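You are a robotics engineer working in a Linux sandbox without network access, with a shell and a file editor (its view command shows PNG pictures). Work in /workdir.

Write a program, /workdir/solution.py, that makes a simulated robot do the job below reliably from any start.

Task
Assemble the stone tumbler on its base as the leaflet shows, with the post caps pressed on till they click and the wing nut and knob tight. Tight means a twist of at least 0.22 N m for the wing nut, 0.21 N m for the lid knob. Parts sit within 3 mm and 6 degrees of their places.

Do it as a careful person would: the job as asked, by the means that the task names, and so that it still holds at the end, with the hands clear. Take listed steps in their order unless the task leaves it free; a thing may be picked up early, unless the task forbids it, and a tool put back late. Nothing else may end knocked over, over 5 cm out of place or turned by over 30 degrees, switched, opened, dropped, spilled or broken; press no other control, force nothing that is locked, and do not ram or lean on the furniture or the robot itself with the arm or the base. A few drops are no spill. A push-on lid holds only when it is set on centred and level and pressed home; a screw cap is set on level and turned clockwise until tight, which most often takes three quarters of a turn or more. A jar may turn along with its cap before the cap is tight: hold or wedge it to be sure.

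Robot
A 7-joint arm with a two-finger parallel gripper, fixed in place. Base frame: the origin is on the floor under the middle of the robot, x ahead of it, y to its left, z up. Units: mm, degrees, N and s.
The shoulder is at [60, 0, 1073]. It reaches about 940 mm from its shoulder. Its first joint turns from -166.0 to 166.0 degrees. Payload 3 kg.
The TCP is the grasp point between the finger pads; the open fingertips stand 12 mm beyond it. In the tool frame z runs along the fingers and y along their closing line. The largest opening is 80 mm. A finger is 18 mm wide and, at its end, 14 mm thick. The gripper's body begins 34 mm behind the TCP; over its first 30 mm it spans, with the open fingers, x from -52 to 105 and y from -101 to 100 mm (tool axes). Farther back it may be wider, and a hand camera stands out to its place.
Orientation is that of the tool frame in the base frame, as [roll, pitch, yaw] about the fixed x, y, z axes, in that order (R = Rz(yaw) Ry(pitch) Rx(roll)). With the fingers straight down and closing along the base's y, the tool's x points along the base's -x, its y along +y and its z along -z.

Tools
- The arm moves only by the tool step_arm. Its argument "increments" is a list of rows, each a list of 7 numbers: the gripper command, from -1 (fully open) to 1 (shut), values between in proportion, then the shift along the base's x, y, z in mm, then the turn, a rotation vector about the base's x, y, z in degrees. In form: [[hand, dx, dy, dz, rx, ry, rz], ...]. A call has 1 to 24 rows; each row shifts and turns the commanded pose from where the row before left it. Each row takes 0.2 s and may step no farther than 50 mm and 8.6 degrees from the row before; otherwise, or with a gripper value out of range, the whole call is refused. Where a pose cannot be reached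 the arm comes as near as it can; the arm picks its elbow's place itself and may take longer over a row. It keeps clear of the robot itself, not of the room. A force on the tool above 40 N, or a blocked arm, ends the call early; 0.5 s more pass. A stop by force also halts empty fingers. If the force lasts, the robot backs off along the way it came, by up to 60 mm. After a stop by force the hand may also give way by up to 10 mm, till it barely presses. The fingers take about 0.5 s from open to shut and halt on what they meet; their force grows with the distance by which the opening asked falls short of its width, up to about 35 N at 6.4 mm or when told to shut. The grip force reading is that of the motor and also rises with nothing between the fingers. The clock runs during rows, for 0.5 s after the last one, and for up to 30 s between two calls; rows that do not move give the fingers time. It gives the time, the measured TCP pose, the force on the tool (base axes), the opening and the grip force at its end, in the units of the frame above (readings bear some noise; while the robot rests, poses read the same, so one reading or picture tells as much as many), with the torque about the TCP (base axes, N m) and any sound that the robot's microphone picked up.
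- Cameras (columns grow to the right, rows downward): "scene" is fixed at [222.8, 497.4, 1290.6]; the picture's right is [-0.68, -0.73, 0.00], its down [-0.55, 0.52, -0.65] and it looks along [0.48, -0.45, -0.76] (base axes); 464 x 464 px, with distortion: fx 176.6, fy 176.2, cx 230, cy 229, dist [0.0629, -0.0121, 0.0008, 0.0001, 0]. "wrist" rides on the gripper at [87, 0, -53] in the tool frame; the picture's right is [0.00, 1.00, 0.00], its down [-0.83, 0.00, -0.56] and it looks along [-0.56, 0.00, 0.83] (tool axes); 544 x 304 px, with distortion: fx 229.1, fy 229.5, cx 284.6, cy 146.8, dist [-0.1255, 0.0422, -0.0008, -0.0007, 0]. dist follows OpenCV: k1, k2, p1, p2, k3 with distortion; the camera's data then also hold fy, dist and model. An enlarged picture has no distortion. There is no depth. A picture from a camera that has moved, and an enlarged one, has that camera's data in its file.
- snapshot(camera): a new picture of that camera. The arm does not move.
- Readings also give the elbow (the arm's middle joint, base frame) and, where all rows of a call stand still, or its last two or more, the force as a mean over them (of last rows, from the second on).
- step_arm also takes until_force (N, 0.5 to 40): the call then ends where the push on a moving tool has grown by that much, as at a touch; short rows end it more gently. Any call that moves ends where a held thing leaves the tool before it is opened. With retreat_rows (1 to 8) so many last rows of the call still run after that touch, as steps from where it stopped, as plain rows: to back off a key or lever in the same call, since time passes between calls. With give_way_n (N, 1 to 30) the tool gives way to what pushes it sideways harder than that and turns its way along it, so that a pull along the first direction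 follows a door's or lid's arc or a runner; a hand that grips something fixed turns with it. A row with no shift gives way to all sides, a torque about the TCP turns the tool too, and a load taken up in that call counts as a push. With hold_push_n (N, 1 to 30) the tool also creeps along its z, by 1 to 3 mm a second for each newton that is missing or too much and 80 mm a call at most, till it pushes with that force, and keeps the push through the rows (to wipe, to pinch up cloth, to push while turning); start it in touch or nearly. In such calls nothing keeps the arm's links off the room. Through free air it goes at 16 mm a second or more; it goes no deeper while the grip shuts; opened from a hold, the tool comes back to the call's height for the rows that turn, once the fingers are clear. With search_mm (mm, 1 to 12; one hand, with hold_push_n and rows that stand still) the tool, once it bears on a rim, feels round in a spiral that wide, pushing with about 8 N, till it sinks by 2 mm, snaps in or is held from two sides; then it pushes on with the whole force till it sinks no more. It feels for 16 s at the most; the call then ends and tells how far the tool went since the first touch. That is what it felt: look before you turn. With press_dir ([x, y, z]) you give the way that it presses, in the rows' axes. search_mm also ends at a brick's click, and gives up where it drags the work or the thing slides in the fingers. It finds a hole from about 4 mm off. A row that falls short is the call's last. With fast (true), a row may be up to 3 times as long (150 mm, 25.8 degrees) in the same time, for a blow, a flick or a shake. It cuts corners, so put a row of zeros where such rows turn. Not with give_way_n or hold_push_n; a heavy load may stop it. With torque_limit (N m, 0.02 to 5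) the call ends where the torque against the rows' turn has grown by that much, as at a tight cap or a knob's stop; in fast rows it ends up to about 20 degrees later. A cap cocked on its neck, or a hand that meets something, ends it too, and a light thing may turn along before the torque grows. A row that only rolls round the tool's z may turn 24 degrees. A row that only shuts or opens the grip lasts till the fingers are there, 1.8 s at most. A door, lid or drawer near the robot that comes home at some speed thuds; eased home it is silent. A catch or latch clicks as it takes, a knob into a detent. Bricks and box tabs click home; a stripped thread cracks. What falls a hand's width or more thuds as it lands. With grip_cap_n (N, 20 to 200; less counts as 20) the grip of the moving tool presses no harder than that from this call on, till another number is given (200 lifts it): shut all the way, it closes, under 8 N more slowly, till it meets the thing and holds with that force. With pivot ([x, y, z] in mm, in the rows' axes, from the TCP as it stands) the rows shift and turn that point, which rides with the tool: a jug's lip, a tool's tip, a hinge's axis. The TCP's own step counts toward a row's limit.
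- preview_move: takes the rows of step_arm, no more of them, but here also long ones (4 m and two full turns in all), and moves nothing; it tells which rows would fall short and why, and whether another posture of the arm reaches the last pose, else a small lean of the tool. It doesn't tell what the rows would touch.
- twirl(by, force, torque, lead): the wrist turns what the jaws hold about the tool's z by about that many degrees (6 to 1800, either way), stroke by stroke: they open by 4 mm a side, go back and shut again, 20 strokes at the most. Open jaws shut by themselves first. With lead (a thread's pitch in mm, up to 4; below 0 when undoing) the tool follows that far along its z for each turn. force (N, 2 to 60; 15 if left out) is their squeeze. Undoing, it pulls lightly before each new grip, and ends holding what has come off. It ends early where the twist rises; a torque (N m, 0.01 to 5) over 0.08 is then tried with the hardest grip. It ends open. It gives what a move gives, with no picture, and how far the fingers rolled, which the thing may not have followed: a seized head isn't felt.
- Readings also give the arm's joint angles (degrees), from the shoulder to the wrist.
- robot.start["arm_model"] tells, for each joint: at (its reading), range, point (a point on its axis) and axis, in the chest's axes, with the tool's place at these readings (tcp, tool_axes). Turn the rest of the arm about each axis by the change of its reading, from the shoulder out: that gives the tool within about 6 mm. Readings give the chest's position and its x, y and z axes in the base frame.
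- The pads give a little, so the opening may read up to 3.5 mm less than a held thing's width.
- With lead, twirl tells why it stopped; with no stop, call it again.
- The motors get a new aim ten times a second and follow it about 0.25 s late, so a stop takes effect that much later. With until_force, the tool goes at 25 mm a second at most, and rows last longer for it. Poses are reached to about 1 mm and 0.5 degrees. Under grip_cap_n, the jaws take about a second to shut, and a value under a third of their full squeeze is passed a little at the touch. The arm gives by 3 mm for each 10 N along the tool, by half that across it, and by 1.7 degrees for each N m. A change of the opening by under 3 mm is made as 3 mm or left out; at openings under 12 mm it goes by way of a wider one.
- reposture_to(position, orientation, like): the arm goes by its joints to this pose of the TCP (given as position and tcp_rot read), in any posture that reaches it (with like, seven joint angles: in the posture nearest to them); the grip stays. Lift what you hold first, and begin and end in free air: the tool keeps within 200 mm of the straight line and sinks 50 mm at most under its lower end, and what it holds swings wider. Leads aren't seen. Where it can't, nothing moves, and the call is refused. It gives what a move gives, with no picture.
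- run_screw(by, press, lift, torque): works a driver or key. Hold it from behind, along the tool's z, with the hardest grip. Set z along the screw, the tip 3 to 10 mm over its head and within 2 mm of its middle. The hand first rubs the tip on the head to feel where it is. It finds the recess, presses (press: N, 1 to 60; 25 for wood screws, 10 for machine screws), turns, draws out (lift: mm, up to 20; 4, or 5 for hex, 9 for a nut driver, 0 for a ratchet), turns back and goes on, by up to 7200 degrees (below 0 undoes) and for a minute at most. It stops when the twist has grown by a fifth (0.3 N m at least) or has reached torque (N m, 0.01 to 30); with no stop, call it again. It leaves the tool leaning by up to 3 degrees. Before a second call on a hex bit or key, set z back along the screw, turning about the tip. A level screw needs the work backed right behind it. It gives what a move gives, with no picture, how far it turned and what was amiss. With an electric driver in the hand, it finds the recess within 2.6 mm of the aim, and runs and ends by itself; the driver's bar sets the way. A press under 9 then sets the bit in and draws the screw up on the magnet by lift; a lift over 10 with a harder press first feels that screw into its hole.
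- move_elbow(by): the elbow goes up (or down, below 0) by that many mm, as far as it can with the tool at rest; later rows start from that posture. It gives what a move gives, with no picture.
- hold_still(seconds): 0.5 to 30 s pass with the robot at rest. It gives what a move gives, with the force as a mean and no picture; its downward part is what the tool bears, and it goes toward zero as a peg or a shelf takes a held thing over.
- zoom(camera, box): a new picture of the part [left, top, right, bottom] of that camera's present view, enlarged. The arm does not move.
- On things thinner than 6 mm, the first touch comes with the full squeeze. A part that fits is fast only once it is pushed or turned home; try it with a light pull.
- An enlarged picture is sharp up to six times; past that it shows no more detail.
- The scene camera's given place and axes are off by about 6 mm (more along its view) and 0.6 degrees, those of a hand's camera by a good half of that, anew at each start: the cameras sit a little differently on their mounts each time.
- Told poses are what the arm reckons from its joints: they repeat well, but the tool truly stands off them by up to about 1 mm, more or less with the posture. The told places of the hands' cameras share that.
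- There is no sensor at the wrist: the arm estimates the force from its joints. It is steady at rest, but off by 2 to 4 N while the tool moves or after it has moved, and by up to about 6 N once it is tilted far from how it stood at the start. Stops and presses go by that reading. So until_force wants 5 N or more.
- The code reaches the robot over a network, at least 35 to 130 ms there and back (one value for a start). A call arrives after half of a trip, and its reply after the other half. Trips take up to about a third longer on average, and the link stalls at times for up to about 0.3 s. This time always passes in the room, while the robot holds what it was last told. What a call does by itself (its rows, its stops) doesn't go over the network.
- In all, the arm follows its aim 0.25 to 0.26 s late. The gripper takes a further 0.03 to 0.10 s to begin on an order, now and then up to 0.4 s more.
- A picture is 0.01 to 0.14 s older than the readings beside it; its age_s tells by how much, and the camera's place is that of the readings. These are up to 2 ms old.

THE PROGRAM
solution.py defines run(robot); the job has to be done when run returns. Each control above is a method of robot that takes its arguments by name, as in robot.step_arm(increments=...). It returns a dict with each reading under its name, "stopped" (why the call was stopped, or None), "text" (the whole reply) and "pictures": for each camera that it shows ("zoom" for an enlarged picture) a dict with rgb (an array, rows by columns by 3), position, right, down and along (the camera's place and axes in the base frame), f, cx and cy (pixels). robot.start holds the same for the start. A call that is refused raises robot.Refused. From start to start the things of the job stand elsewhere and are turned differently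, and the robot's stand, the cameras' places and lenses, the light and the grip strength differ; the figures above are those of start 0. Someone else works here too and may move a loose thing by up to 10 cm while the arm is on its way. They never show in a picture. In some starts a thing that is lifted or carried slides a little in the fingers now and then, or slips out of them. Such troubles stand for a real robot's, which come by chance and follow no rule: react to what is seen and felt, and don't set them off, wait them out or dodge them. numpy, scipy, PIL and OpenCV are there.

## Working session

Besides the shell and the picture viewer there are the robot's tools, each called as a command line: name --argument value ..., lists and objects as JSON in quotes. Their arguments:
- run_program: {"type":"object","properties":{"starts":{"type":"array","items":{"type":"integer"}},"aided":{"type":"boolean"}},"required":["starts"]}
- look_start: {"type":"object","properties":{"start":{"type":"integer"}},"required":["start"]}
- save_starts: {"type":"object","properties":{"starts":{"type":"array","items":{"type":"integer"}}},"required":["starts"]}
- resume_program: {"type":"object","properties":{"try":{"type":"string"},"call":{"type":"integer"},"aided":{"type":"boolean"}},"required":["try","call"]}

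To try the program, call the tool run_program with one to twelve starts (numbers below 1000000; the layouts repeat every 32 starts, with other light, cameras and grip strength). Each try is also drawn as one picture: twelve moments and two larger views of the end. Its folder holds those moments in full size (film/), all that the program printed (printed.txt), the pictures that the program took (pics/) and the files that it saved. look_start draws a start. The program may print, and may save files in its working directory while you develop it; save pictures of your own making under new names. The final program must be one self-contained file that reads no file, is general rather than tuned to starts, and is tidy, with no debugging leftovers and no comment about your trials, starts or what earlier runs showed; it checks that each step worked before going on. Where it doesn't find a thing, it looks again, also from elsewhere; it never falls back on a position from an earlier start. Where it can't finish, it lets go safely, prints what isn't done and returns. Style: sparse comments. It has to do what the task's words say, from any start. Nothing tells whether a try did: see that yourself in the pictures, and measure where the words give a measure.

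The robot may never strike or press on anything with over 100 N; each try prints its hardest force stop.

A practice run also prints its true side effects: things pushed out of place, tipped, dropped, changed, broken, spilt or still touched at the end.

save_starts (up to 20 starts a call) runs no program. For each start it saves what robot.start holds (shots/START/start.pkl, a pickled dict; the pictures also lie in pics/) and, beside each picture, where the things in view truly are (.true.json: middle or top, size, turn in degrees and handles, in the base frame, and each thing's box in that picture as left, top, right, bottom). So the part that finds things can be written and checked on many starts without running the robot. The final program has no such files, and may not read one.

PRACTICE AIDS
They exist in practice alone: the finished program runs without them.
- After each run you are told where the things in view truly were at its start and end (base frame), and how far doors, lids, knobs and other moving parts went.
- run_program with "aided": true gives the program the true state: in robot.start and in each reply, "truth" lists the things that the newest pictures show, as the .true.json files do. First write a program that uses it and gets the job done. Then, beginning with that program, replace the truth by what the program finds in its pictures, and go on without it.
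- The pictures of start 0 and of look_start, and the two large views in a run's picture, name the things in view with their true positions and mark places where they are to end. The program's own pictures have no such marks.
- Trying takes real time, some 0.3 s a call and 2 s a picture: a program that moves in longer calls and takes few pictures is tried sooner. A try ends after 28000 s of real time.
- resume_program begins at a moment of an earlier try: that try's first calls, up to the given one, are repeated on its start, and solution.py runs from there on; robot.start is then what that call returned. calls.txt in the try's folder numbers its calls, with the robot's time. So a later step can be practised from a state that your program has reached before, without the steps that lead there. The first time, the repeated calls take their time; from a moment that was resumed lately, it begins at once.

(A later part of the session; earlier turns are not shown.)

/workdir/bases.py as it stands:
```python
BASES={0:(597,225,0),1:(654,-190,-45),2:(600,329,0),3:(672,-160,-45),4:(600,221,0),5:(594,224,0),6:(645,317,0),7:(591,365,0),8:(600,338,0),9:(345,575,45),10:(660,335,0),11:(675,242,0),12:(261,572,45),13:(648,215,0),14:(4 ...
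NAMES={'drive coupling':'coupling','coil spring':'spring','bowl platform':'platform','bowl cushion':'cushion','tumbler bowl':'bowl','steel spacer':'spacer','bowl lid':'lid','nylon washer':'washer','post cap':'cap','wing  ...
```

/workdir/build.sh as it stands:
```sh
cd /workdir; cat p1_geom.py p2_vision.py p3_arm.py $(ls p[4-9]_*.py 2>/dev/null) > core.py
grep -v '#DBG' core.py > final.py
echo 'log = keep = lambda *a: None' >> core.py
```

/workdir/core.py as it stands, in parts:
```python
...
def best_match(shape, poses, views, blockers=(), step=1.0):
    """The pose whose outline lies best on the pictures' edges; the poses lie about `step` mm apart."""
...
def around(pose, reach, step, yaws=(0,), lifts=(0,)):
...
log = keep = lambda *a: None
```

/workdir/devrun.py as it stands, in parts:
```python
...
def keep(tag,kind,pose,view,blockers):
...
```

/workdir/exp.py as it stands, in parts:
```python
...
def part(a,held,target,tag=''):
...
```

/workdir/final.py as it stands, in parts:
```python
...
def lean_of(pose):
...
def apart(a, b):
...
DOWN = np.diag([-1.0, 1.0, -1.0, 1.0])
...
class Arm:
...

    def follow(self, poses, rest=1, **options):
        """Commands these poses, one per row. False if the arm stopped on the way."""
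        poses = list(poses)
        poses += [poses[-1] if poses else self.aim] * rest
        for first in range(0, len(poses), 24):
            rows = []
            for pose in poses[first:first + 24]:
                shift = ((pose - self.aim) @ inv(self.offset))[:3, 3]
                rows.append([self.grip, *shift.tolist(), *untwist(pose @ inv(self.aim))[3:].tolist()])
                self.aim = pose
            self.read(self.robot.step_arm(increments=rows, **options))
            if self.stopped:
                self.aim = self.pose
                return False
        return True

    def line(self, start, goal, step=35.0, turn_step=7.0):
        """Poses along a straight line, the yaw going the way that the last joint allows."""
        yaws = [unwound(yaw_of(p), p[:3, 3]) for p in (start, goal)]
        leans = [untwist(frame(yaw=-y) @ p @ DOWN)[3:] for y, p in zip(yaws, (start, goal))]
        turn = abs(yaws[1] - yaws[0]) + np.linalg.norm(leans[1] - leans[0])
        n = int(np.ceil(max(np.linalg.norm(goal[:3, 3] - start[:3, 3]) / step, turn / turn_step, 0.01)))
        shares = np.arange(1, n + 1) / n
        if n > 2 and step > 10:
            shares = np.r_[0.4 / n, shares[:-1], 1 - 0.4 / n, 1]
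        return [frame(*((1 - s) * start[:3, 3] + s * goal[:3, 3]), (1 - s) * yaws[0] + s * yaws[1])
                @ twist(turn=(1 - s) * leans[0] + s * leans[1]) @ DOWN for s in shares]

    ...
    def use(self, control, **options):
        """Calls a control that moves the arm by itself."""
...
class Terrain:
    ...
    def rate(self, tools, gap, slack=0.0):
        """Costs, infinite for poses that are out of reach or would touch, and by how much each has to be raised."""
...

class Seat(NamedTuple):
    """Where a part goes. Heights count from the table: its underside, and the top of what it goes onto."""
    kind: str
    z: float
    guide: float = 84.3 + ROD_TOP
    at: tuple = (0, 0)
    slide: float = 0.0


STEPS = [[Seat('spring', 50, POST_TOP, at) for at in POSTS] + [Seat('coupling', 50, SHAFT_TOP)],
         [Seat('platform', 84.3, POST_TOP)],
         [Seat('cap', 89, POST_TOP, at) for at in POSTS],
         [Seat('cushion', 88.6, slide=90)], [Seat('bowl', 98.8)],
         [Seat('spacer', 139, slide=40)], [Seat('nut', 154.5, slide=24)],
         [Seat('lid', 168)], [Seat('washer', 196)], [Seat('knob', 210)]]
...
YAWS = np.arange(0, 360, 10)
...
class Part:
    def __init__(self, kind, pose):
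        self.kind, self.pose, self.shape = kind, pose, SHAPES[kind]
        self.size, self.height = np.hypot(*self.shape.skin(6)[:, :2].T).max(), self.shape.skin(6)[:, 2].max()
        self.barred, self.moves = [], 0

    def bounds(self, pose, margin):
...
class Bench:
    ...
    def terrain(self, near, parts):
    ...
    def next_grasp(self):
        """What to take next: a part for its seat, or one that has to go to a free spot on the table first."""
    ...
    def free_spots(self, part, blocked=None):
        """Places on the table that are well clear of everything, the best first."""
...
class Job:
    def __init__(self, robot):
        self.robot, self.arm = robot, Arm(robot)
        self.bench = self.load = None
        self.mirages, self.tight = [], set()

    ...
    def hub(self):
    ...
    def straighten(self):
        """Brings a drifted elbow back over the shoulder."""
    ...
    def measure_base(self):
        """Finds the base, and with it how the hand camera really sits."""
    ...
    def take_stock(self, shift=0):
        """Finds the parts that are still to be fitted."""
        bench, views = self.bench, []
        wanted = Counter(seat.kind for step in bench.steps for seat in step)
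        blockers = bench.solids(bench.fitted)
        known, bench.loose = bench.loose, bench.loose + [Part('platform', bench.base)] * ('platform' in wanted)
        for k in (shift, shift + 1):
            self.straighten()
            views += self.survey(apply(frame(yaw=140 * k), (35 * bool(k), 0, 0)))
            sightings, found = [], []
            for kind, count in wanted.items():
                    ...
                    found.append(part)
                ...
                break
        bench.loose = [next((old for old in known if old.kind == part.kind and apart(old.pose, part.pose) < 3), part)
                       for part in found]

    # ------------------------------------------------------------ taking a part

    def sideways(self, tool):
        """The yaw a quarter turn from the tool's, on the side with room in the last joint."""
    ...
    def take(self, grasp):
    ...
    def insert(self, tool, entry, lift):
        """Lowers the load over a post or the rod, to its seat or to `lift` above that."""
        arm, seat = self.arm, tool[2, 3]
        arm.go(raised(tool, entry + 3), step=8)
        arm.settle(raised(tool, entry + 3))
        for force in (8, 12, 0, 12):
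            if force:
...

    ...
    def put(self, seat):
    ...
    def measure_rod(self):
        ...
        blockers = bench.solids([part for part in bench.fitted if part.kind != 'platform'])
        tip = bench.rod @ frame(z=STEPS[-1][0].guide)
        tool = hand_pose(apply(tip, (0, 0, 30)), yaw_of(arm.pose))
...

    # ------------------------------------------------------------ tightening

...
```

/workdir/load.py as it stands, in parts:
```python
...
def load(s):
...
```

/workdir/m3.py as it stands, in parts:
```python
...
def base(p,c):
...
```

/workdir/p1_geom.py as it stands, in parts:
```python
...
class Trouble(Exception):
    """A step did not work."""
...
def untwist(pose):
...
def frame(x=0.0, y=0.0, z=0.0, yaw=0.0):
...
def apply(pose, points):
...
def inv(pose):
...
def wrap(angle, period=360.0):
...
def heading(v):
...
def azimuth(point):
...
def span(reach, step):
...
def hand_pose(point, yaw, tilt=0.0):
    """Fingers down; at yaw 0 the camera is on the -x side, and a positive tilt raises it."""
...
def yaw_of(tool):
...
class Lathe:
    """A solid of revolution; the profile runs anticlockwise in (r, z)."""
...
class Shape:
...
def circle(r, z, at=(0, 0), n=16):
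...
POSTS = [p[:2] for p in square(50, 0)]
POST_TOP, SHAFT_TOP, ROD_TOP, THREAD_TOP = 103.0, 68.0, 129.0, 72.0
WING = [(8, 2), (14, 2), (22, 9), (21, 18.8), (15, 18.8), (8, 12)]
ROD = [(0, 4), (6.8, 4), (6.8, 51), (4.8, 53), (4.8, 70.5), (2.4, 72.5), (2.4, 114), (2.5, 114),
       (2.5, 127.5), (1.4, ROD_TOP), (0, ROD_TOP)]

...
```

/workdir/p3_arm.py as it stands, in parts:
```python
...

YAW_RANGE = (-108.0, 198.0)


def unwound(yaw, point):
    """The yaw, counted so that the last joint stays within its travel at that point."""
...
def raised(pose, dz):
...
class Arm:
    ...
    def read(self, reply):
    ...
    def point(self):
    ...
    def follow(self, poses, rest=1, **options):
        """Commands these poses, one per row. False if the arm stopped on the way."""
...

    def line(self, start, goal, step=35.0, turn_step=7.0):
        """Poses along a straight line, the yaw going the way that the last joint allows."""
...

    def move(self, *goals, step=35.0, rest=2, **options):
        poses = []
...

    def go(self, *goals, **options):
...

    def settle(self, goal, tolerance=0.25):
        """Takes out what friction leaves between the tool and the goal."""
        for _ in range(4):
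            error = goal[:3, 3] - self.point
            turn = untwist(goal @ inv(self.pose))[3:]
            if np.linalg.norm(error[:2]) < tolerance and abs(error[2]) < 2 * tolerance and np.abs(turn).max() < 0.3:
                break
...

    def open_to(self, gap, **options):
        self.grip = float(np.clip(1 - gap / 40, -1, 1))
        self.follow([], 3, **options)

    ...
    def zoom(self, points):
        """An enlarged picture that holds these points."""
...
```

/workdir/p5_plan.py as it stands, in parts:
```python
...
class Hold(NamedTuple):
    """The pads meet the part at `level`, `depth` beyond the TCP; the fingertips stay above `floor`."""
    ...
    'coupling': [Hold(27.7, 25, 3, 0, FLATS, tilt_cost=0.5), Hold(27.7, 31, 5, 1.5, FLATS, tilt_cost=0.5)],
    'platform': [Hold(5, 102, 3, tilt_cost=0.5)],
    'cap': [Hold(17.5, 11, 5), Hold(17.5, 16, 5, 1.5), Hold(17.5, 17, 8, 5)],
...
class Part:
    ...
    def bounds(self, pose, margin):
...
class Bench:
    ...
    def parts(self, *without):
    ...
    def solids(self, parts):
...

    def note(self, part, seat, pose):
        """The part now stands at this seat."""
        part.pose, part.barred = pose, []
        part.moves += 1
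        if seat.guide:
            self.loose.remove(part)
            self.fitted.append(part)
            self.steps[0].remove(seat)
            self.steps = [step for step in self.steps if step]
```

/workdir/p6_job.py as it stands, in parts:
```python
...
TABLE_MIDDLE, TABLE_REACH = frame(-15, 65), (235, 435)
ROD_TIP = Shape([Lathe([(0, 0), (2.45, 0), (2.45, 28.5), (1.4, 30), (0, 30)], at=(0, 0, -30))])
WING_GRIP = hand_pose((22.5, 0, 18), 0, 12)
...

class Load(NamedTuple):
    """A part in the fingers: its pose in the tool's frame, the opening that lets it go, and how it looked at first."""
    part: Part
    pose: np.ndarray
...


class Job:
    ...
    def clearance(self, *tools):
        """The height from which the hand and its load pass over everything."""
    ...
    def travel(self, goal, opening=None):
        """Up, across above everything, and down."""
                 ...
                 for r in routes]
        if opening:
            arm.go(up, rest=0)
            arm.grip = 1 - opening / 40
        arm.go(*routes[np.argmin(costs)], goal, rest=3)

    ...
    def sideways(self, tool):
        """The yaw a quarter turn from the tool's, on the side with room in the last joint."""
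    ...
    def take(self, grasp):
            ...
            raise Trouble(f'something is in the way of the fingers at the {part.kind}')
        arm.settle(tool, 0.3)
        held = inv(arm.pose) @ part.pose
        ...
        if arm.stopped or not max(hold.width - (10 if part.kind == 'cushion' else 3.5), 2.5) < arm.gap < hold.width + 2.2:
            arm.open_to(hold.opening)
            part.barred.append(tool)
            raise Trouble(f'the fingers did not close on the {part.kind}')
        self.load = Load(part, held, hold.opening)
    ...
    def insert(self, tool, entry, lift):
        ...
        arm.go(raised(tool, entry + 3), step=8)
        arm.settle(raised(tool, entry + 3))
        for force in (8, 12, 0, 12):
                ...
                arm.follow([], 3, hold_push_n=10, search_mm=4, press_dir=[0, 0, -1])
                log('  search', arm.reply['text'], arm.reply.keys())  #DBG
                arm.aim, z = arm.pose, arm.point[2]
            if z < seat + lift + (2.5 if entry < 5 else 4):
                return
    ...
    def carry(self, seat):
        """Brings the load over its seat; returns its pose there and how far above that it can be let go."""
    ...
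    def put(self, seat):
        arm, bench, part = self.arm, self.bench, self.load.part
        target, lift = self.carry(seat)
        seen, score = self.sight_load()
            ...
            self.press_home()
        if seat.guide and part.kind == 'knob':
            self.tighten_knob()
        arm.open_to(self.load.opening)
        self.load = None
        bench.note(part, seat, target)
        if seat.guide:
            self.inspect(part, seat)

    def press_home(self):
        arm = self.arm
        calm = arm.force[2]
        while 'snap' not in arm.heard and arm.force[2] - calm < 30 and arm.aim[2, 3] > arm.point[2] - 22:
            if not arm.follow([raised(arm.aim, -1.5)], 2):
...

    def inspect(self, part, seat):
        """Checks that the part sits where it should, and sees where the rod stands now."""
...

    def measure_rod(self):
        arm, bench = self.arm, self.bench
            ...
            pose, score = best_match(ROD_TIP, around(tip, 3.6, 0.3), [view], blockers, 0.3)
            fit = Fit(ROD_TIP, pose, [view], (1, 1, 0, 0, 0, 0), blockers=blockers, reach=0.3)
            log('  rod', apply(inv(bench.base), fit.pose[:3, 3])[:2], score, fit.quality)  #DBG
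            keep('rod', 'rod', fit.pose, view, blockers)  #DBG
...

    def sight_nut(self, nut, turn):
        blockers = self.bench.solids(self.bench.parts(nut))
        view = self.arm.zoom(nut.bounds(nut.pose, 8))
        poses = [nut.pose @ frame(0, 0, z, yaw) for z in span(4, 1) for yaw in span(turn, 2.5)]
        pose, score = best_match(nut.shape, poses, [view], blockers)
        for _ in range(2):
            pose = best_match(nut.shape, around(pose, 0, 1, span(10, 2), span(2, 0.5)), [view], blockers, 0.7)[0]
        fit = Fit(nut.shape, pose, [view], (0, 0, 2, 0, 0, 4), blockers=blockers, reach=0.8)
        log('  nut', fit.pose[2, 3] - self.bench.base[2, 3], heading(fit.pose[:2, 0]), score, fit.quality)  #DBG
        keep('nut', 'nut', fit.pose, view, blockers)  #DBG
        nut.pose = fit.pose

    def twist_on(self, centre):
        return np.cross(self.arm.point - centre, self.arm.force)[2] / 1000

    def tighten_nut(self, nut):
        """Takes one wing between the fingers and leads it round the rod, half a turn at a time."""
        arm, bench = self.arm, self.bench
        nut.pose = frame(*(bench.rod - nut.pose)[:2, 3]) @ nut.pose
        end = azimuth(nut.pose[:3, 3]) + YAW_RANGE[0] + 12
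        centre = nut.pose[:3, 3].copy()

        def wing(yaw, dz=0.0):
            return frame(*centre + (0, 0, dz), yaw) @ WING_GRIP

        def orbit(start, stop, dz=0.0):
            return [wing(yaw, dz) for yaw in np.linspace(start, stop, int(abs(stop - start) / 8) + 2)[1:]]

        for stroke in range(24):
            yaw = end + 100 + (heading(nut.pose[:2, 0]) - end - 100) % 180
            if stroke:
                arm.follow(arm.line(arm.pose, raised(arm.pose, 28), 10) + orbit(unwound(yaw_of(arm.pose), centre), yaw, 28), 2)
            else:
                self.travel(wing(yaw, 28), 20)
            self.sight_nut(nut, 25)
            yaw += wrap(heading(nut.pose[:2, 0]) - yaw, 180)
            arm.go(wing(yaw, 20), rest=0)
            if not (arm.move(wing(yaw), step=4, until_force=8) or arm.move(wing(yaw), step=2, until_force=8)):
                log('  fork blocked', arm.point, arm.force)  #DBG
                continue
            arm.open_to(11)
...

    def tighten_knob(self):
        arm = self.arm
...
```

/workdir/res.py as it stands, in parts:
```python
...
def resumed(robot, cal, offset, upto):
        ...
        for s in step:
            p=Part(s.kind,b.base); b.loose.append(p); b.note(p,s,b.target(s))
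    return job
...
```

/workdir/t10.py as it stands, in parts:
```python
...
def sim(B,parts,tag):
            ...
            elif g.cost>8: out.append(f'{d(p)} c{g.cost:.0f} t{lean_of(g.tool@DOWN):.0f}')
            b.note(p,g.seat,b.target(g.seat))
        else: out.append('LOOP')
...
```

```bash
cd /workdir && python3 - <<'E'
import re
def sub(f,a,b):
    s=open(f).read(); assert s.count(a)==1,(f,a,s.count(a)); open(f,'w').write(s.replace(a,b))
def between(f,a,b,new):
    s=open(f).read(); i=s.index(a); j=s.index(b,i); open(f,'w').write(s[:i]+new+s[j:])
sub('p1_geom.py',"""ROD = [(0, 4), (6.8, 4), (6.8, 51), (4.8, 53), (4.8, 70.5), (2.4, 72.5), (2.4, 114), (2.5, 114),
       (2.5, 127.5), (1.4, ROD_TOP), (0, ROD_TOP)]""","""ROD = [(0, 4), (6.8, 4), (6.8, 51), (4.8, 53), (4.8, 70.5), (2.8, 72.5), (2.8, 114), (2.95, 114),
       (2.95, 127.8), (1.95, ROD_TOP), (0, ROD_TOP)]""")
sub('p1_geom.py',"POST_TOP, SHAFT_TOP, ROD_TOP, THREAD_TOP = 103.0, 68.0, 129.0, 72.0","POST_TOP, SHAFT_TOP, ROD_TOP = 103.0, 68.0, 129.0")
sub('p5_plan.py',"Hold(5, 102, 3","Hold(5.6, 102, 3")
sub('p3_arm.py',"step=35.0, turn_step=7.0","step=STRIDE, turn_step=8.2")
sub('p3_arm.py',"def move(self, *goals, step=35.0,","def move(self, *goals, step=STRIDE,")
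sub('p3_arm.py',"YAW_RANGE = (-108.0, 198.0)\n","YAW_RANGE = (-108.0, 198.0)\nSTRIDE = 45.0\n")
sub('p3_arm.py',"def settle(self, goal, tolerance=0.25):","def settle(self, goal, tolerance):")
sub('p3_arm.py',"np.abs(turn).max() < 0.3:","np.abs(turn).max() < 1.5 * tolerance:")
sub('p3_arm.py',"        for _ in range(4):\n            error","        for _ in range(3):\n            error")
sub('p3_arm.py',"self.follow([], 3, **options)","self.follow([], 3)")
sub('p3_arm.py',"def open_to(self, gap, **options):","def open_to(self, gap):")
f='p6_job.py'
between(f,"ROD_TIP = ","\n\nclass Load","""ROD_TIP = Shape([Lathe([(0, 0), (2.8, 0), (2.8, 15), (2.95, 15), (2.95, 28.8), (1.95, 30), (0, 30)], at=(0, 0, -30))])
NUT_GRIP = hand_pose((-3, 0, 5.5), 0, -27) @ frame(z=-12)
NUT_SEAT, KNOB_SEAT = 149.0, 206.0
NUT_TORQUE, KNOB_TORQUE = 0.33, 0.35
""")
sub(f,"arm.go(*routes[np.argmin(costs)], goal, rest=3)","arm.go(*routes[np.argmin(costs)], goal)")
sub(f,"""        if opening:
            arm.go(up, rest=0)
""","""        if opening:
            if up[2, 3] > arm.point[2]:
                arm.go(up, rest=0)
""")
sub(f,"arm.settle(tool, 0.3)","arm.settle(tool, 0.5)")
sub(f,"arm.settle(raised(tool, entry + 3))","arm.settle(raised(tool, entry + 3), 0.3 if entry else 1.0)")
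sub(f,"""            arm.open_to(hold.opening)
            part.barred.append(tool)
""","""            if arm.gap > 2.5:
                self.mirages += [(other.kind, other.pose) for other in self.bench.loose
                                 if {part.kind, other.kind} <= {'spacer', 'washer'} or other is part]
            arm.open_to(hold.opening)
            part.barred.append(tool)
""")
sub(f,"            if z < seat + lift + (2.5 if entry < 5 else 4):","            if z < seat + lift + {'knob': 2.5, 'lid': 4}.get(self.load.part.kind, 7) or z < seat + 7 and not entry:")
sub(f,"log('  search', arm.reply['text'], arm.reply.keys())","log('  search', arm.reply.get('the tool went since the first touch'))")
between(f,"        if seat.guide and part.kind == 'knob':\n            self.tighten_knob()","    def press_home","""        if seat.guide and part.kind == 'knob':
            self.tighten_knob()
            target = raised(target, KNOB_SEAT - seat.z)
        arm.open_to(opening)
        self.load, part.pose, part.barred = None, target, []
        part.moves += 1
        if seat.guide:
            if not self.seen_at(seat, part):
                raise Trouble(f'the {part.kind} is not on its place')
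            bench.note(part, seat)

""")
sub(f,"        arm, bench, part = self.arm, self.bench, self.load.part\n        target, lift = self.carry(seat)","        arm, bench, (part, _, opening, _) = self.arm, self.bench, self.load\n        target, lift = self.carry(seat)")
between(f,"    def inspect(self","    def measure_rod",'''    def seen_at(self, seat, part):
        """Whether the part sits on that seat; it gets a second look, from the side, if the first leaves doubt."""
        arm, bench = self.arm, self.bench
        tool = hand_pose(apply(part.pose, (0, 0, max(seat.guide - seat.z, part.height) + 28)), yaw_of(arm.pose))
        if seat.guide > POST_TOP or seat.kind in ('platform', 'cap'):
            tool[2, 3] = self.clearance(tool)
        points = apply(part.pose, np.vstack([circle(min(part.size, 70) + 8, z) for z in (-3, min(part.height, 45) + 8)]))
        for yaw in (yaw_of(tool), self.sideways(tool)):
            self.travel(hand_pose(tool[:3, 3], yaw))
            view, blockers = arm.zoom(points), bench.solids(bench.parts(part))
            yaws = span(30, 6) if part.kind == 'nut' else (0,)
            pose, score = best_match(part.shape, around(part.pose, 2, 1, yaws, span(2, 1)), [view], blockers)
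            log('  seated', untwist(inv(part.pose) @ pose)[[0, 1, 2, 5]], score)  #DBG
            keep('seat', part.kind, pose, view, blockers)  #DBG
            if score > 0.3:
                return True
        return False

''')
sub(f,"reach=0.3)\n            log('  rod'","reach=0.4)\n            log('  rod'")
between(f,"    def sight_nut(self","    def tighten_knob",'''    def sight_nut(self, nut, turn):
        blockers = self.bench.solids(self.bench.parts(nut))
        view = self.arm.zoom(nut.bounds(nut.pose, 8))
        poses = [nut.pose @ frame(0, y, z, yaw) for y in span(1, 1) for z in span(2, 1) for yaw in span(turn, 3)]
        pose, score = best_match(nut.shape, poses, [view], blockers)
        log('  nut', pose[2, 3] - self.bench.base[2, 3], heading(pose[:2, 0]), score)  #DBG
        keep('nut', 'nut', pose, view, blockers)  #DBG
        if score < 0.2:
            raise Trouble('the wing nut cannot be made out on the rod')
        nut.pose = frame(*nut.pose[:2, 3], pose[2, 3], heading(pose[:2, 0]))

    def tighten_nut(self, nut):
        """Grips the nut between its wings, with the hand leaning past the rod, and turns it half a turn at a time.

        The hand gives way sideways, since a push on the rod would lever the caps off.
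        """
        arm, bench = self.arm, self.bench
        nut.pose = frame(*(bench.rod - nut.pose)[:2, 3]) @ nut.pose
        centre = apply(bench.rod, (0, 0, NUT_SEAT))
        yaw = float(azimuth(centre))
        end, twists = yaw - 95, [0.0] * 3

        def wrench(yaw, dz=0.0):
            return frame(*centre + (0, 0, dz), yaw) @ NUT_GRIP

        def orbit(start, stop, dz=0.0):
            return [wrench(yaw, dz) for yaw in np.linspace(start, stop, int(abs(stop - start) / 8.4) + 2)[1:]]

        self.travel(wrench(yaw, 25), 28)
        self.sight_nut(nut, 90)
        for _ in range(24):
            start = end + 40 + (heading(nut.pose[:2, 0]) - end - 40) % 180
            arm.follow(orbit(yaw, start, 25), 2)
            self.sight_nut(nut, 33)
            yaw = start + wrap(heading(nut.pose[:2, 0]) - start, 180) - 8
            arm.go(wrench(yaw, 20), rest=0)
            if not (arm.move(wrench(yaw), step=4, until_force=8) or arm.move(wrench(yaw), step=2, until_force=8)):
                raise Trouble('something is in the way of the fingers at the wing nut')
            calm = arm.force
            arm.open_to(0)
            if not 14 < arm.gap < 23:
                arm.open_to(28)
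                raise Trouble('the fingers did not close on the wing nut')
            for _ in range(30):
                if yaw < end + 5 or np.mean(twists[-3:]) > NUT_TORQUE:
                    break
                centre[:2] += 0.06 * (arm.force - calm)[:2]
                goal = max(yaw - (10 if max(twists[-3:]) > 0.15 else 25), end)
                if arm.follow(orbit(yaw, goal), 2, until_force=9):
                    twists.append(arm.reply['moment'][2] + np.cross(arm.point - centre, arm.force - calm)[2] / 1000)
                yaw = unwound(yaw_of(arm.aim), centre)
                log('    turn', yaw, twists[-1], arm.force - calm, arm.gap, (centre - bench.rod[:3, 3])[:2], bool(arm.stopped))  #DBG
            arm.open_to(28)
            yaw += 12
            arm.go(wrench(yaw), wrench(yaw, 25), rest=0)
            nut.pose = frame(*nut.pose[:3, 3], yaw + 6)
            if np.mean(twists[-3:]) > NUT_TORQUE and nut.pose[2, 3] < centre[2] + 2.5:
                self.tight.add('nut')
                return
        raise Trouble('the wing nut does not get tight')

''')
sub('p5_plan.py','''    def note(self, part, seat, pose):
        """The part now stands at this seat."""
        part.pose, part.barred = pose, []
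        part.moves += 1
        if seat.guide:
            self.loose.remove(part)
            self.fitted.append(part)
            self.steps[0].remove(seat)
            self.steps = [step for step in self.steps if step]''','''    def note(self, part, seat):
        """The part is now fitted."""
        self.loose.remove(part)
        self.fitted.append(part)
        self.steps[0].remove(seat)
        self.steps = [step for step in self.steps if step]''')
sub('t10.py',"b.note(p,g.seat,b.target(g.seat))","p.pose=b.target(g.seat); p.moves+=1; g.seat.guide and b.note(p,g.seat)")
sub('res.py',"b.note(p,s,b.target(s))","p.pose=b.target(s); b.note(p,s)")
E
sh build.sh; python3 -c "import core"; sed -n '/def put/,/def press_home/p' p6_job.py
```

```text
    def put(self, seat):
        arm, bench, (part, _, opening, _) = self.arm, self.bench, self.load
        target, lift = self.carry(seat)
        seen, score = self.sight_load()
        held = seen @ inv(self.load.seen[0]) @ self.load.pose
        slid = np.linalg.norm((held - self.load.pose)[:3, 3])
        log('  slid', slid)  #DBG
        if slid > (1.5 if part.size > 40 else 0.6):
            self.load = self.load._replace(pose=held, seen=(seen, score))
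            if seat.guide and part.size < 40 and slid > 2.5:
                raise Trouble(f'the {part.kind} slid in the fingers')
            target, lift = self.carry(seat)
        arm.heard = ''
        self.insert(target @ inv(self.load.pose), max(seat.guide - seat.z, 0), lift)
        log('  put', seat, 'lift', lift, 'at', untwist(inv(target) @ arm.pose @ self.load.pose), arm.force)  #DBG
        if seat.guide and part.kind == 'cap':
            self.press_home()
        if seat.guide and part.kind == 'knob':
            self.tighten_knob()
            target = raised(target, KNOB_SEAT - seat.z)
        arm.open_to(opening)
        self.load, part.pose, part.barred = None, target, []
        part.moves += 1
        if seat.guide:
            if not self.seen_at(seat, part):
                raise Trouble(f'the {part.kind} is not on its place')
            bench.note(part, seat)

    def press_home(self):
```

```bash
cd /workdir && cat > ed.py <<'E'
def sub(f,a,b):
    s=open(f).read(); assert s.count(a)==1,(f,a,s.count(a)); open(f,'w').write(s.replace(a,b))
def between(f,a,b,new):
    s=open(f).read(); assert s.count(a)==1,(f,a,s.count(a)); i=s.index(a); j=s.index(b,i) if b else len(s); open(f,'w').write(s[:i]+new+s[j:])
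E
python3 - <<'E'
from ed import *
between('p3_arm.py',"    def follow(","    def line(",'''    def follow(self, poses, rest=1, **options):
        """Commands these poses, one after the other. False if the arm stopped on the way."""
        rows = []
        for pose in poses:
            shift, turn = ((pose - self.aim) @ inv(self.offset))[:3, 3], untwist(pose @ inv(self.aim))[3:]
            n = int(max(np.linalg.norm(shift) / 49.5, np.linalg.norm(turn) / 8.5)) + 1
            rows += [[self.grip, *(shift / n).tolist(), *(turn / n).tolist()]] * n
            self.aim = pose
        rows += [[self.grip] + [0.0] * 6] * rest
        for first in range(0, len(rows), 24):
            self.read(self.robot.step_arm(increments=rows[first:first + 24], **options))
            if self.stopped:
                self.aim = self.pose
                return False
        return True

''')
sub('p5_plan.py',"        self.barred, self.moves = [], 0\n","        self.barred, self.moves, self.seat = [], 0, None\n        self.fast = kind not in ('cap', 'nut', 'knob')\n")
sub('p5_plan.py','''    def note(self, part, seat):
        """The part is now fitted."""
        self.loose.remove(part)
        self.fitted.append(part)
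        self.steps[0].remove(seat)''','''    def note(self, part):
        """The part is now on its seat."""
        self.loose = [other for other in self.loose if other is not part]
        self.fitted.append(part)
        self.steps[0].remove(part.seat)''')
sub('t10.py',"g.seat.guide and b.note(p,g.seat)","p.seat=g.seat; g.seat.guide and b.note(p)")
sub('res.py',"b.note(p,s)","p.seat=s; p.fast=s.kind!='nut'; b.note(p)")
f='p6_job.py'
sub(f,"self.mirages, self.tight = [], set()","self.mirages = []")
sub(f,"            if z < seat + lift + {'knob': 2.5, 'lid': 4}.get(self.load.part.kind, 7) or z < seat + 7 and not entry:","            if z < seat + lift + slack:")
sub(f,"        arm, seat = self.arm, tool[2, 3]\n","        arm, seat = self.arm, tool[2, 3]\n        slack = {'knob': 2.5, 'lid': 4}.get(self.load.part.kind, 7) if entry else 7\n")
sub(f,'''        bench.loose = [next((old for old in known if old.kind == part.kind and apart(old.pose, part.pose) < 3), part)
                       for part in found]
''','''        bench.loose = [next((old for old in known if old.kind == part.kind and apart(old.pose, part.pose) < 3), part)
                       for part in found]
        for old in known:
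            if old.seat and sum(part.kind == old.kind for part in found) < wanted[old.kind] and self.seen_seated(old, 0.15):
                bench.note(old)
''')
between(f,"        arm.heard = ''\n        self.insert","    def measure_rod",'''        part.pose, part.seat = target, seat if seat.guide else None
        if part.kind == 'cap':
            arm.heard = ''
        self.insert(target @ inv(self.load.pose), max(seat.guide - seat.z, 0), lift)
        log('  put', seat, 'lift', lift, 'at', untwist(inv(target) @ arm.pose @ self.load.pose), arm.force)  #DBG
        if part.seat and part.kind == 'cap':
            part.fast = self.press_home()
        if part.seat and part.kind == 'knob':
            self.twirl(part)
        arm.open_to(opening)
        self.load, part.barred = None, []
        part.moves += 1
        if part.seat:
            if not self.seen_seated(part, 0.3):
                raise Trouble(f'the {part.kind} is not on its place')
            bench.note(part)

    def seen_seated(self, part, needed):
        """Whether the part sits on its seat; it gets a second look, from the side, if the first leaves doubt."""
        arm, bench, seat = self.arm, self.bench, part.seat
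        tool = hand_pose(apply(part.pose, (0, 0, max(seat.guide - seat.z, part.height) + 28)), yaw_of(arm.pose))
        if seat not in STEPS[0]:
            tool[2, 3] = max(self.clearance(tool), bench.base[2, 3] + ROD_TIP_HEIGHT + 30)
        points = apply(part.pose, np.vstack([circle(min(part.size, 70) + 8, z) for z in (-3, min(part.height, 45) + 8)]))
        poses = around(part.pose, 2, 1, span(30 * (part.kind == 'nut'), 6), span(2, 1))
        for yaw in (yaw_of(tool), self.sideways(tool)):
            self.travel(hand_pose(tool[:3, 3], yaw))
            view, blockers = arm.zoom(points), bench.solids(bench.parts(part))
            pose, score = best_match(part.shape, poses, [view], blockers)
            log('  seated', untwist(inv(part.pose) @ pose)[[0, 1, 2, 5]], score)  #DBG
            keep('seat', part.kind, pose, view, blockers)  #DBG
            if score > needed:
                return True
        return False

''')
sub(f,"tip = bench.rod @ frame(z=STEPS[-1][0].guide)","tip = bench.rod @ frame(z=ROD_TIP_HEIGHT)")
sub('p5_plan.py',"    guide: float = 84.3 + ROD_TOP\n","    guide: float = ROD_TIP_HEIGHT\n")
sub('p5_plan.py',"class Seat(NamedTuple):","ROD_TIP_HEIGHT = 84.3 + ROD_TOP\n\n\nclass Seat(NamedTuple):")
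between(f,"    # ------------------------------------------------------------ tightening","    def tighten_nut",'''    # ------------------------------------------------------------ making fast

    def press_home(self):
        """Presses down, harder and harder, till a cap clicks."""
        arm = self.arm
        calm = arm.force[2]
        while 'snap' not in arm.heard and arm.force[2] - calm < 28 and arm.aim[2, 3] > arm.point[2] - 22:
            if not arm.follow([raised(arm.aim, -2)], 1):
                break
            log('  press', arm.point[2], arm.force, arm.heard)  #DBG
        arm.move(raised(arm.aim, arm.point[2] - arm.aim[2, 3]), step=3, rest=0)
        return 'snap' in arm.heard

    def press_cap(self, cap):
        """Presses a cap home with the shut fingertips."""
        arm, home = self.arm, apply(cap.pose, (0, 0, cap.height + 12))
        tools = np.array([hand_pose(home, yaw) for yaw in YAWS])
        tool = tools[(self.bench.terrain(cap.pose, self.bench.parts(cap)).rate(raised(tools, 1), 0)[0]).argmin()]
        self.travel(raised(tool, 12), 0.1)
        arm.heard = ''
        arm.move(raised(tool, -1), step=1.5, until_force=7)
        cap.fast = self.press_home() or arm.point[2] < home[2] + 0.8
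        if not cap.fast:
            raise Trouble('a cap does not click')

    def sight_nut(self, nut):
        blockers = self.bench.solids(self.bench.parts(nut))
        view = self.arm.zoom(nut.bounds(nut.pose, 8))
        matches = [best_match(nut.shape, [nut.pose @ frame(0, y, z, turn + yaw) for y in span(1, 1) for z in span(2, 1)
                                          for yaw in span(30, 3)], [view], blockers) for turn in (0, -60, 60)]
        pose, score = max(matches, key=lambda match: match[1])
        log('  nut', pose[2, 3] - self.bench.base[2, 3], heading(pose[:2, 0]), *[m[1] for m in matches])  #DBG
        keep('nut', 'nut', pose, view, blockers)  #DBG
        if score < 0.2:
            raise Trouble('the wing nut cannot be made out on the rod')
        nut.pose = frame(*nut.pose[:2, 3], pose[2, 3], heading(pose[:2, 0]))

''')
between(f,"        arm, bench = self.arm, self.bench\n        nut.pose = frame(*(bench.rod","            arm.go(wrench(yaw, 20), rest=0)",'''        arm, bench = self.arm, self.bench
        self.measure_rod()
        nut.pose = frame(*(bench.rod - nut.pose)[:2, 3]) @ nut.pose
        centre = apply(bench.rod, (0, 0, NUT_SEAT))
        end, twists = azimuth(centre) - 95, [0.0] * 3

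        def wrench(yaw, dz=0.0):
            return frame(*centre + (0, 0, dz), yaw) @ NUT_GRIP

        def orbit(stop, dz=0.0):
            start = unwound(yaw_of(arm.aim), centre)
            return [wrench(yaw, dz) for yaw in np.linspace(start, stop, int(abs(stop - start) / 8.4) + 2)[1:]]

        for stroke in range(26):
            yaw = end + 40 + (heading(nut.pose[:2, 0]) - end - 40) % 180
            if not stroke:
                self.travel(wrench(yaw, 25), 28)
            elif not arm.follow(orbit(yaw, 25), 2):
                raise Trouble('the hand cannot get round the rod')
            self.sight_nut(nut)
            miss = wrap(heading(nut.pose[:2, 0]) - yaw, 180)
            if abs(miss) > 25:
                continue
            yaw += miss - 8
''')
sub(f,"arm.follow(orbit(yaw, goal), 2, until_force=9)","arm.follow(orbit(goal), 2, until_force=9)")
between(f,"            if np.mean(twists[-3:]) > NUT_TORQUE and",None,'''            if np.mean(twists[-3:]) > NUT_TORQUE:
                if nut.pose[2, 3] > centre[2] + 3:
                    raise Trouble('the wing nut binds above its seat')
                nut.fast = True
                return
        raise Trouble('the wing nut does not get tight')

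    def twirl(self, knob):
        arm = self.arm
        for _ in range(4):
            arm.use('twirl', by=1800, force=15, torque=KNOB_TORQUE, lead=1)
            log('  twirl', arm.reply['fingers rolled'], arm.point, arm.force)  #DBG
            if 'torque asked' in str(arm.stopped):
                knob.fast = True
                knob.pose[2, 3] = self.bench.base[2, 3] + KNOB_SEAT
                return

    def tighten_knob(self, knob):
        """Takes hold of the knob anew and turns it on."""
        tool = hand_pose(apply(knob.pose, (0, 0, 14)), azimuth(knob.pose[:3, 3]) + 45)
        self.travel(tool, 45)
        self.arm.settle(tool, 0.3)
        self.twirl(knob)
        self.arm.open_to(45)
        if not knob.fast:
            raise Trouble('the knob does not get tight')

    # ------------------------------------------------------------ the whole

    def let_go(self):
        """Frees the hand after a setback; what it still holds goes back onto the table."""
        arm = self.arm
        if self.load and arm.gap > 2.5:
            for seat in list(self.bench.free_spots(self.load.part))[:4]:
                with suppress(Trouble):
                    if self.load and arm.gap > 2.5:
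                        self.put(seat)
        if self.load:
            arm.open_to(self.load.opening)
            self.load = None
        arm.move(raised(arm.pose, max(self.clearance(arm.pose) - arm.point[2], 0)))

    def undone(self):
        steps, fitted = (self.bench.steps, self.bench.fitted) if self.bench else (STEPS, [])
        return ([f'make the {part.kind} fast' for part in fitted if not part.fast] +
                [f'fit the {seat.kind}' for step in steps for seat in step])

    def advance(self):
        """Does the next thing that is due."""
        self.straighten()
        for part in self.bench.fitted:
            if not part.fast:
                return {'cap': self.press_cap, 'nut': self.tighten_nut, 'knob': self.tighten_knob}[part.kind](part)
        grasp = self.bench.next_grasp()
        log('GRASP', grasp.part.kind, grasp.cost, 'tilt', lean_of(grasp.tool @ DOWN), grasp.seat, self.arm.reply['t'])  #DBG
        if grasp.seat.guide > POST_TOP and grasp.part.kind != 'cushion':
            self.measure_rod()
        self.take(grasp)
        self.put(grasp.seat)

    def assemble(self):
        for setbacks in range(12):
            try:
                if not self.bench:
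                    self.measure_base()
                if self.bench.steps:
                    self.take_stock(setbacks)
                while self.undone():
                    self.advance()
                return
            except (Trouble, self.robot.Refused) as trouble:
                print(f'Setback: {trouble}.')
                if self.bench:
                    self.let_go()


def run(robot):
    job = Job(robot)
    job.assemble()
    if job.bench:
        with suppress(Trouble):
            job.travel(job.hub())
    undone = job.undone() + ['press a cap on again'] * ('pop' in job.arm.heard)
    print(f'Not done: {"; ".join(undone)}.' if undone else 'The tumbler is assembled.')
''')
E
sh build.sh; python3 -c "import core"; python3 -m pyflakes final.py 2>&1 | head; cat > solution.py <<'E'
import sys; sys.path.insert(0,'/workdir')
from devrun import run
E
sed -n '/def tighten_nut/,/def twirl/p' p6_job.py
```

```text
python3.13: No module named pyflakes
    def tighten_nut(self, nut):
        """Grips the nut between its wings, with the hand leaning past the rod, and turns it half a turn at a time.

        The hand gives way sideways, since a push on the rod would lever the caps off.
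        """
        arm, bench = self.arm, self.bench
        self.measure_rod()
        nut.pose = frame(*(bench.rod - nut.pose)[:2, 3]) @ nut.pose
        centre = apply(bench.rod, (0, 0, NUT_SEAT))
        end, twists = azimuth(centre) - 95, [0.0] * 3

        def wrench(yaw, dz=0.0):
            return frame(*centre + (0, 0, dz), yaw) @ NUT_GRIP

        def orbit(stop, dz=0.0):
            start = unwound(yaw_of(arm.aim), centre)
            return [wrench(yaw, dz) for yaw in np.linspace(start, stop, int(abs(stop - start) / 8.4) + 2)[1:]]

        for stroke in range(26):
            yaw = end + 40 + (heading(nut.pose[:2, 0]) - end - 40) % 180
            if not stroke:
                self.travel(wrench(yaw, 25), 28)
            elif not arm.follow(orbit(yaw, 25), 2):
                raise Trouble('the hand cannot get round the rod')
            self.sight_nut(nut)
            miss = wrap(heading(nut.pose[:2, 0]) - yaw, 180)
            if abs(miss) > 25:
                continue
            yaw += miss - 8
            arm.go(wrench(yaw, 20), rest=0)
            if not (arm.move(wrench(yaw), step=4, until_force=8) or arm.move(wrench(yaw), step=2, until_force=8)):
                raise Trouble('something is in the way of the fingers at the wing nut')
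            calm = arm.force
            arm.open_to(0)
            if not 14 < arm.gap < 23:
                arm.open_to(28)
                raise Trouble('the fingers did not close on the wing nut')
            for _ in range(30):
                if yaw < end + 5 or np.mean(twists[-3:]) > NUT_TORQUE:
                    break
                centre[:2] += 0.06 * (arm.force - calm)[:2]
                goal = max(yaw - (10 if max(twists[-3:]) > 0.15 else 25), end)
                if arm.follow(orbit(goal), 2, until_force=9):
                    twists.append(arm.reply['moment'][2] + np.cross(arm.point - centre, arm.force - calm)[2] / 1000)
                yaw = unwound(yaw_of(arm.aim), centre)
                log('    turn', yaw, twists[-1], arm.force - calm, arm.gap, (centre - bench.rod[:3, 3])[:2], bool(arm.stopped))  #DBG
            arm.open_to(28)
            yaw += 12
            arm.go(wrench(yaw), wrench(yaw, 25), rest=0)
            nut.pose = frame(*nut.pose[:3, 3], yaw + 6)
            if np.mean(twists[-3:]) > NUT_TORQUE:
                if nut.pose[2, 3] > centre[2] + 3:
                    raise Trouble('the wing nut binds above its seat')
                nut.fast = True
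                return
        raise Trouble('the wing nut does not get tight')

    def twirl(self, knob):
```

```bash
cd /workdir; ls; cat solution.py; cat build.sh; wc -l p?_*.py; cat devrun.py
```

```text
__pycache__
bases.py
build.sh
collect.py
core.py
data
dbg.py
dev.py
devrun.py
ed.py
exp.py
final.py
lay.py
load.py
m1.py
m2.py
m3.py
m4.py
m5.py
m6.py
meas.py
mont.py
ov.py
p1_geom.py
p2_vision.py
p3_arm.py
p4_find.py
p5_plan.py
p6_job.py
pics
res.py
runs
shots
solution.py
start0
t1.py
t10.py
t11.py
t12.py
t13.py
t14.py
t15.py
t2.py
t3.py
t4.py
t5.py
t6.py
t7.py
t8.py
t9.py
v.png
v1.png
import sys; sys.path.insert(0,'/workdir')
from devrun import run
cd /workdir; cat p1_geom.py p2_vision.py p3_arm.py $(ls p[4-9]_*.py 2>/dev/null) > core.py
grep -v '#DBG' core.py > final.py
echo 'log = keep = lambda *a: None' >> core.py
  279 p1_geom.py
  184 p2_vision.py
  122 p3_arm.py
  155 p4_find.py
  324 p5_plan.py
  525 p6_job.py
 1589 total
import core, pickle, time, copy, traceback
from dbg import *
KEPT=[]; LAST={}; TIME={}; SH=dict(SHAPES,rod=ROD_TIP)
def fmt(x):
    if isinstance(x,(float,np.floating)): return f'{x:.2f}'
    if isinstance(x,core.Seat): return f'{x.kind}@{np.round(x.at)}'+('' if x.guide else ' TABLE')
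    return str(x)
F=[None]
def log(*a): F[0].write(' '.join(map(fmt,a))+'\n'); F[0].flush()
KIND={id(s):k for k,s in SHAPES.items()}
def keep(tag,kind,pose,view,blockers):
    v=copy.copy(view); v.__dict__.pop('tones',None); v.__dict__.pop('clear',None); v.hidden_by=[]
    KEPT.append(dict(tag=tag,kind=kind,pose=pose,view=v,gap=LAST['gap'],blockers=[(KIND.get(id(s)),p) for s,p in blockers],truth=LAST.get('truth')))
    log('   #',len(KEPT)-1,[(t['centre'],t.get('tilt')) for t in LAST.get('truth') or [] if NAMES.get(t['name'])==kind and np.hypot(*(t['centre'][:2]-pose[:2,3]))<20] or '')
    cv2.imwrite(f'd{len(KEPT)-1:03d}_{tag}_{kind}.jpg',draw(view,[(SH[kind],pose)],blockers)[...,::-1])
from bases import NAMES
class Spy:
    def __init__(s,r): s._r=r; s.start=r.start; s.Refused=r.Refused; s.n=0
    def __getattr__(s,k):
        def f(**kw):
            t0=time.time(); r=getattr(s._r,k)(**kw); s.n+=1; T=TIME.setdefault(k,[0,0]); T[0]+=1; T[1]+=round(time.time()-t0,1)
            if 'finger_gap' in r: LAST['gap']=r['finger_gap']
            if r.get('pictures'): LAST['truth']=r.get('truth')
            if r.get('stopped') and 'as was asked' not in r['stopped'] or r.get('heard') or any(x.startswith('out of reach') for x in r): log('   !',s.n,k,r.get('stopped'),r.get('heard',''),r.get('position'),[x for x in r if x.startswith('out of')])
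            return r
        return f
def run(robot,main=None):
    F[0]=open('log.txt','w'); core.log=log; core.keep=keep; KEPT.clear(); t=time.time()
    core.print=lambda *a:(log('PRINT',*a),print(*a) if not str(a[0]).startswith('cal') else 0)
    try: (main or core.run)(Spy(robot))
    except Exception: log(traceback.format_exc()); print(traceback.format_exc()[-600:])
    finally: pickle.dump(KEPT,open('kept.pkl','wb')); log('real',round(time.time()-t),TIME); TIME.clear()
```

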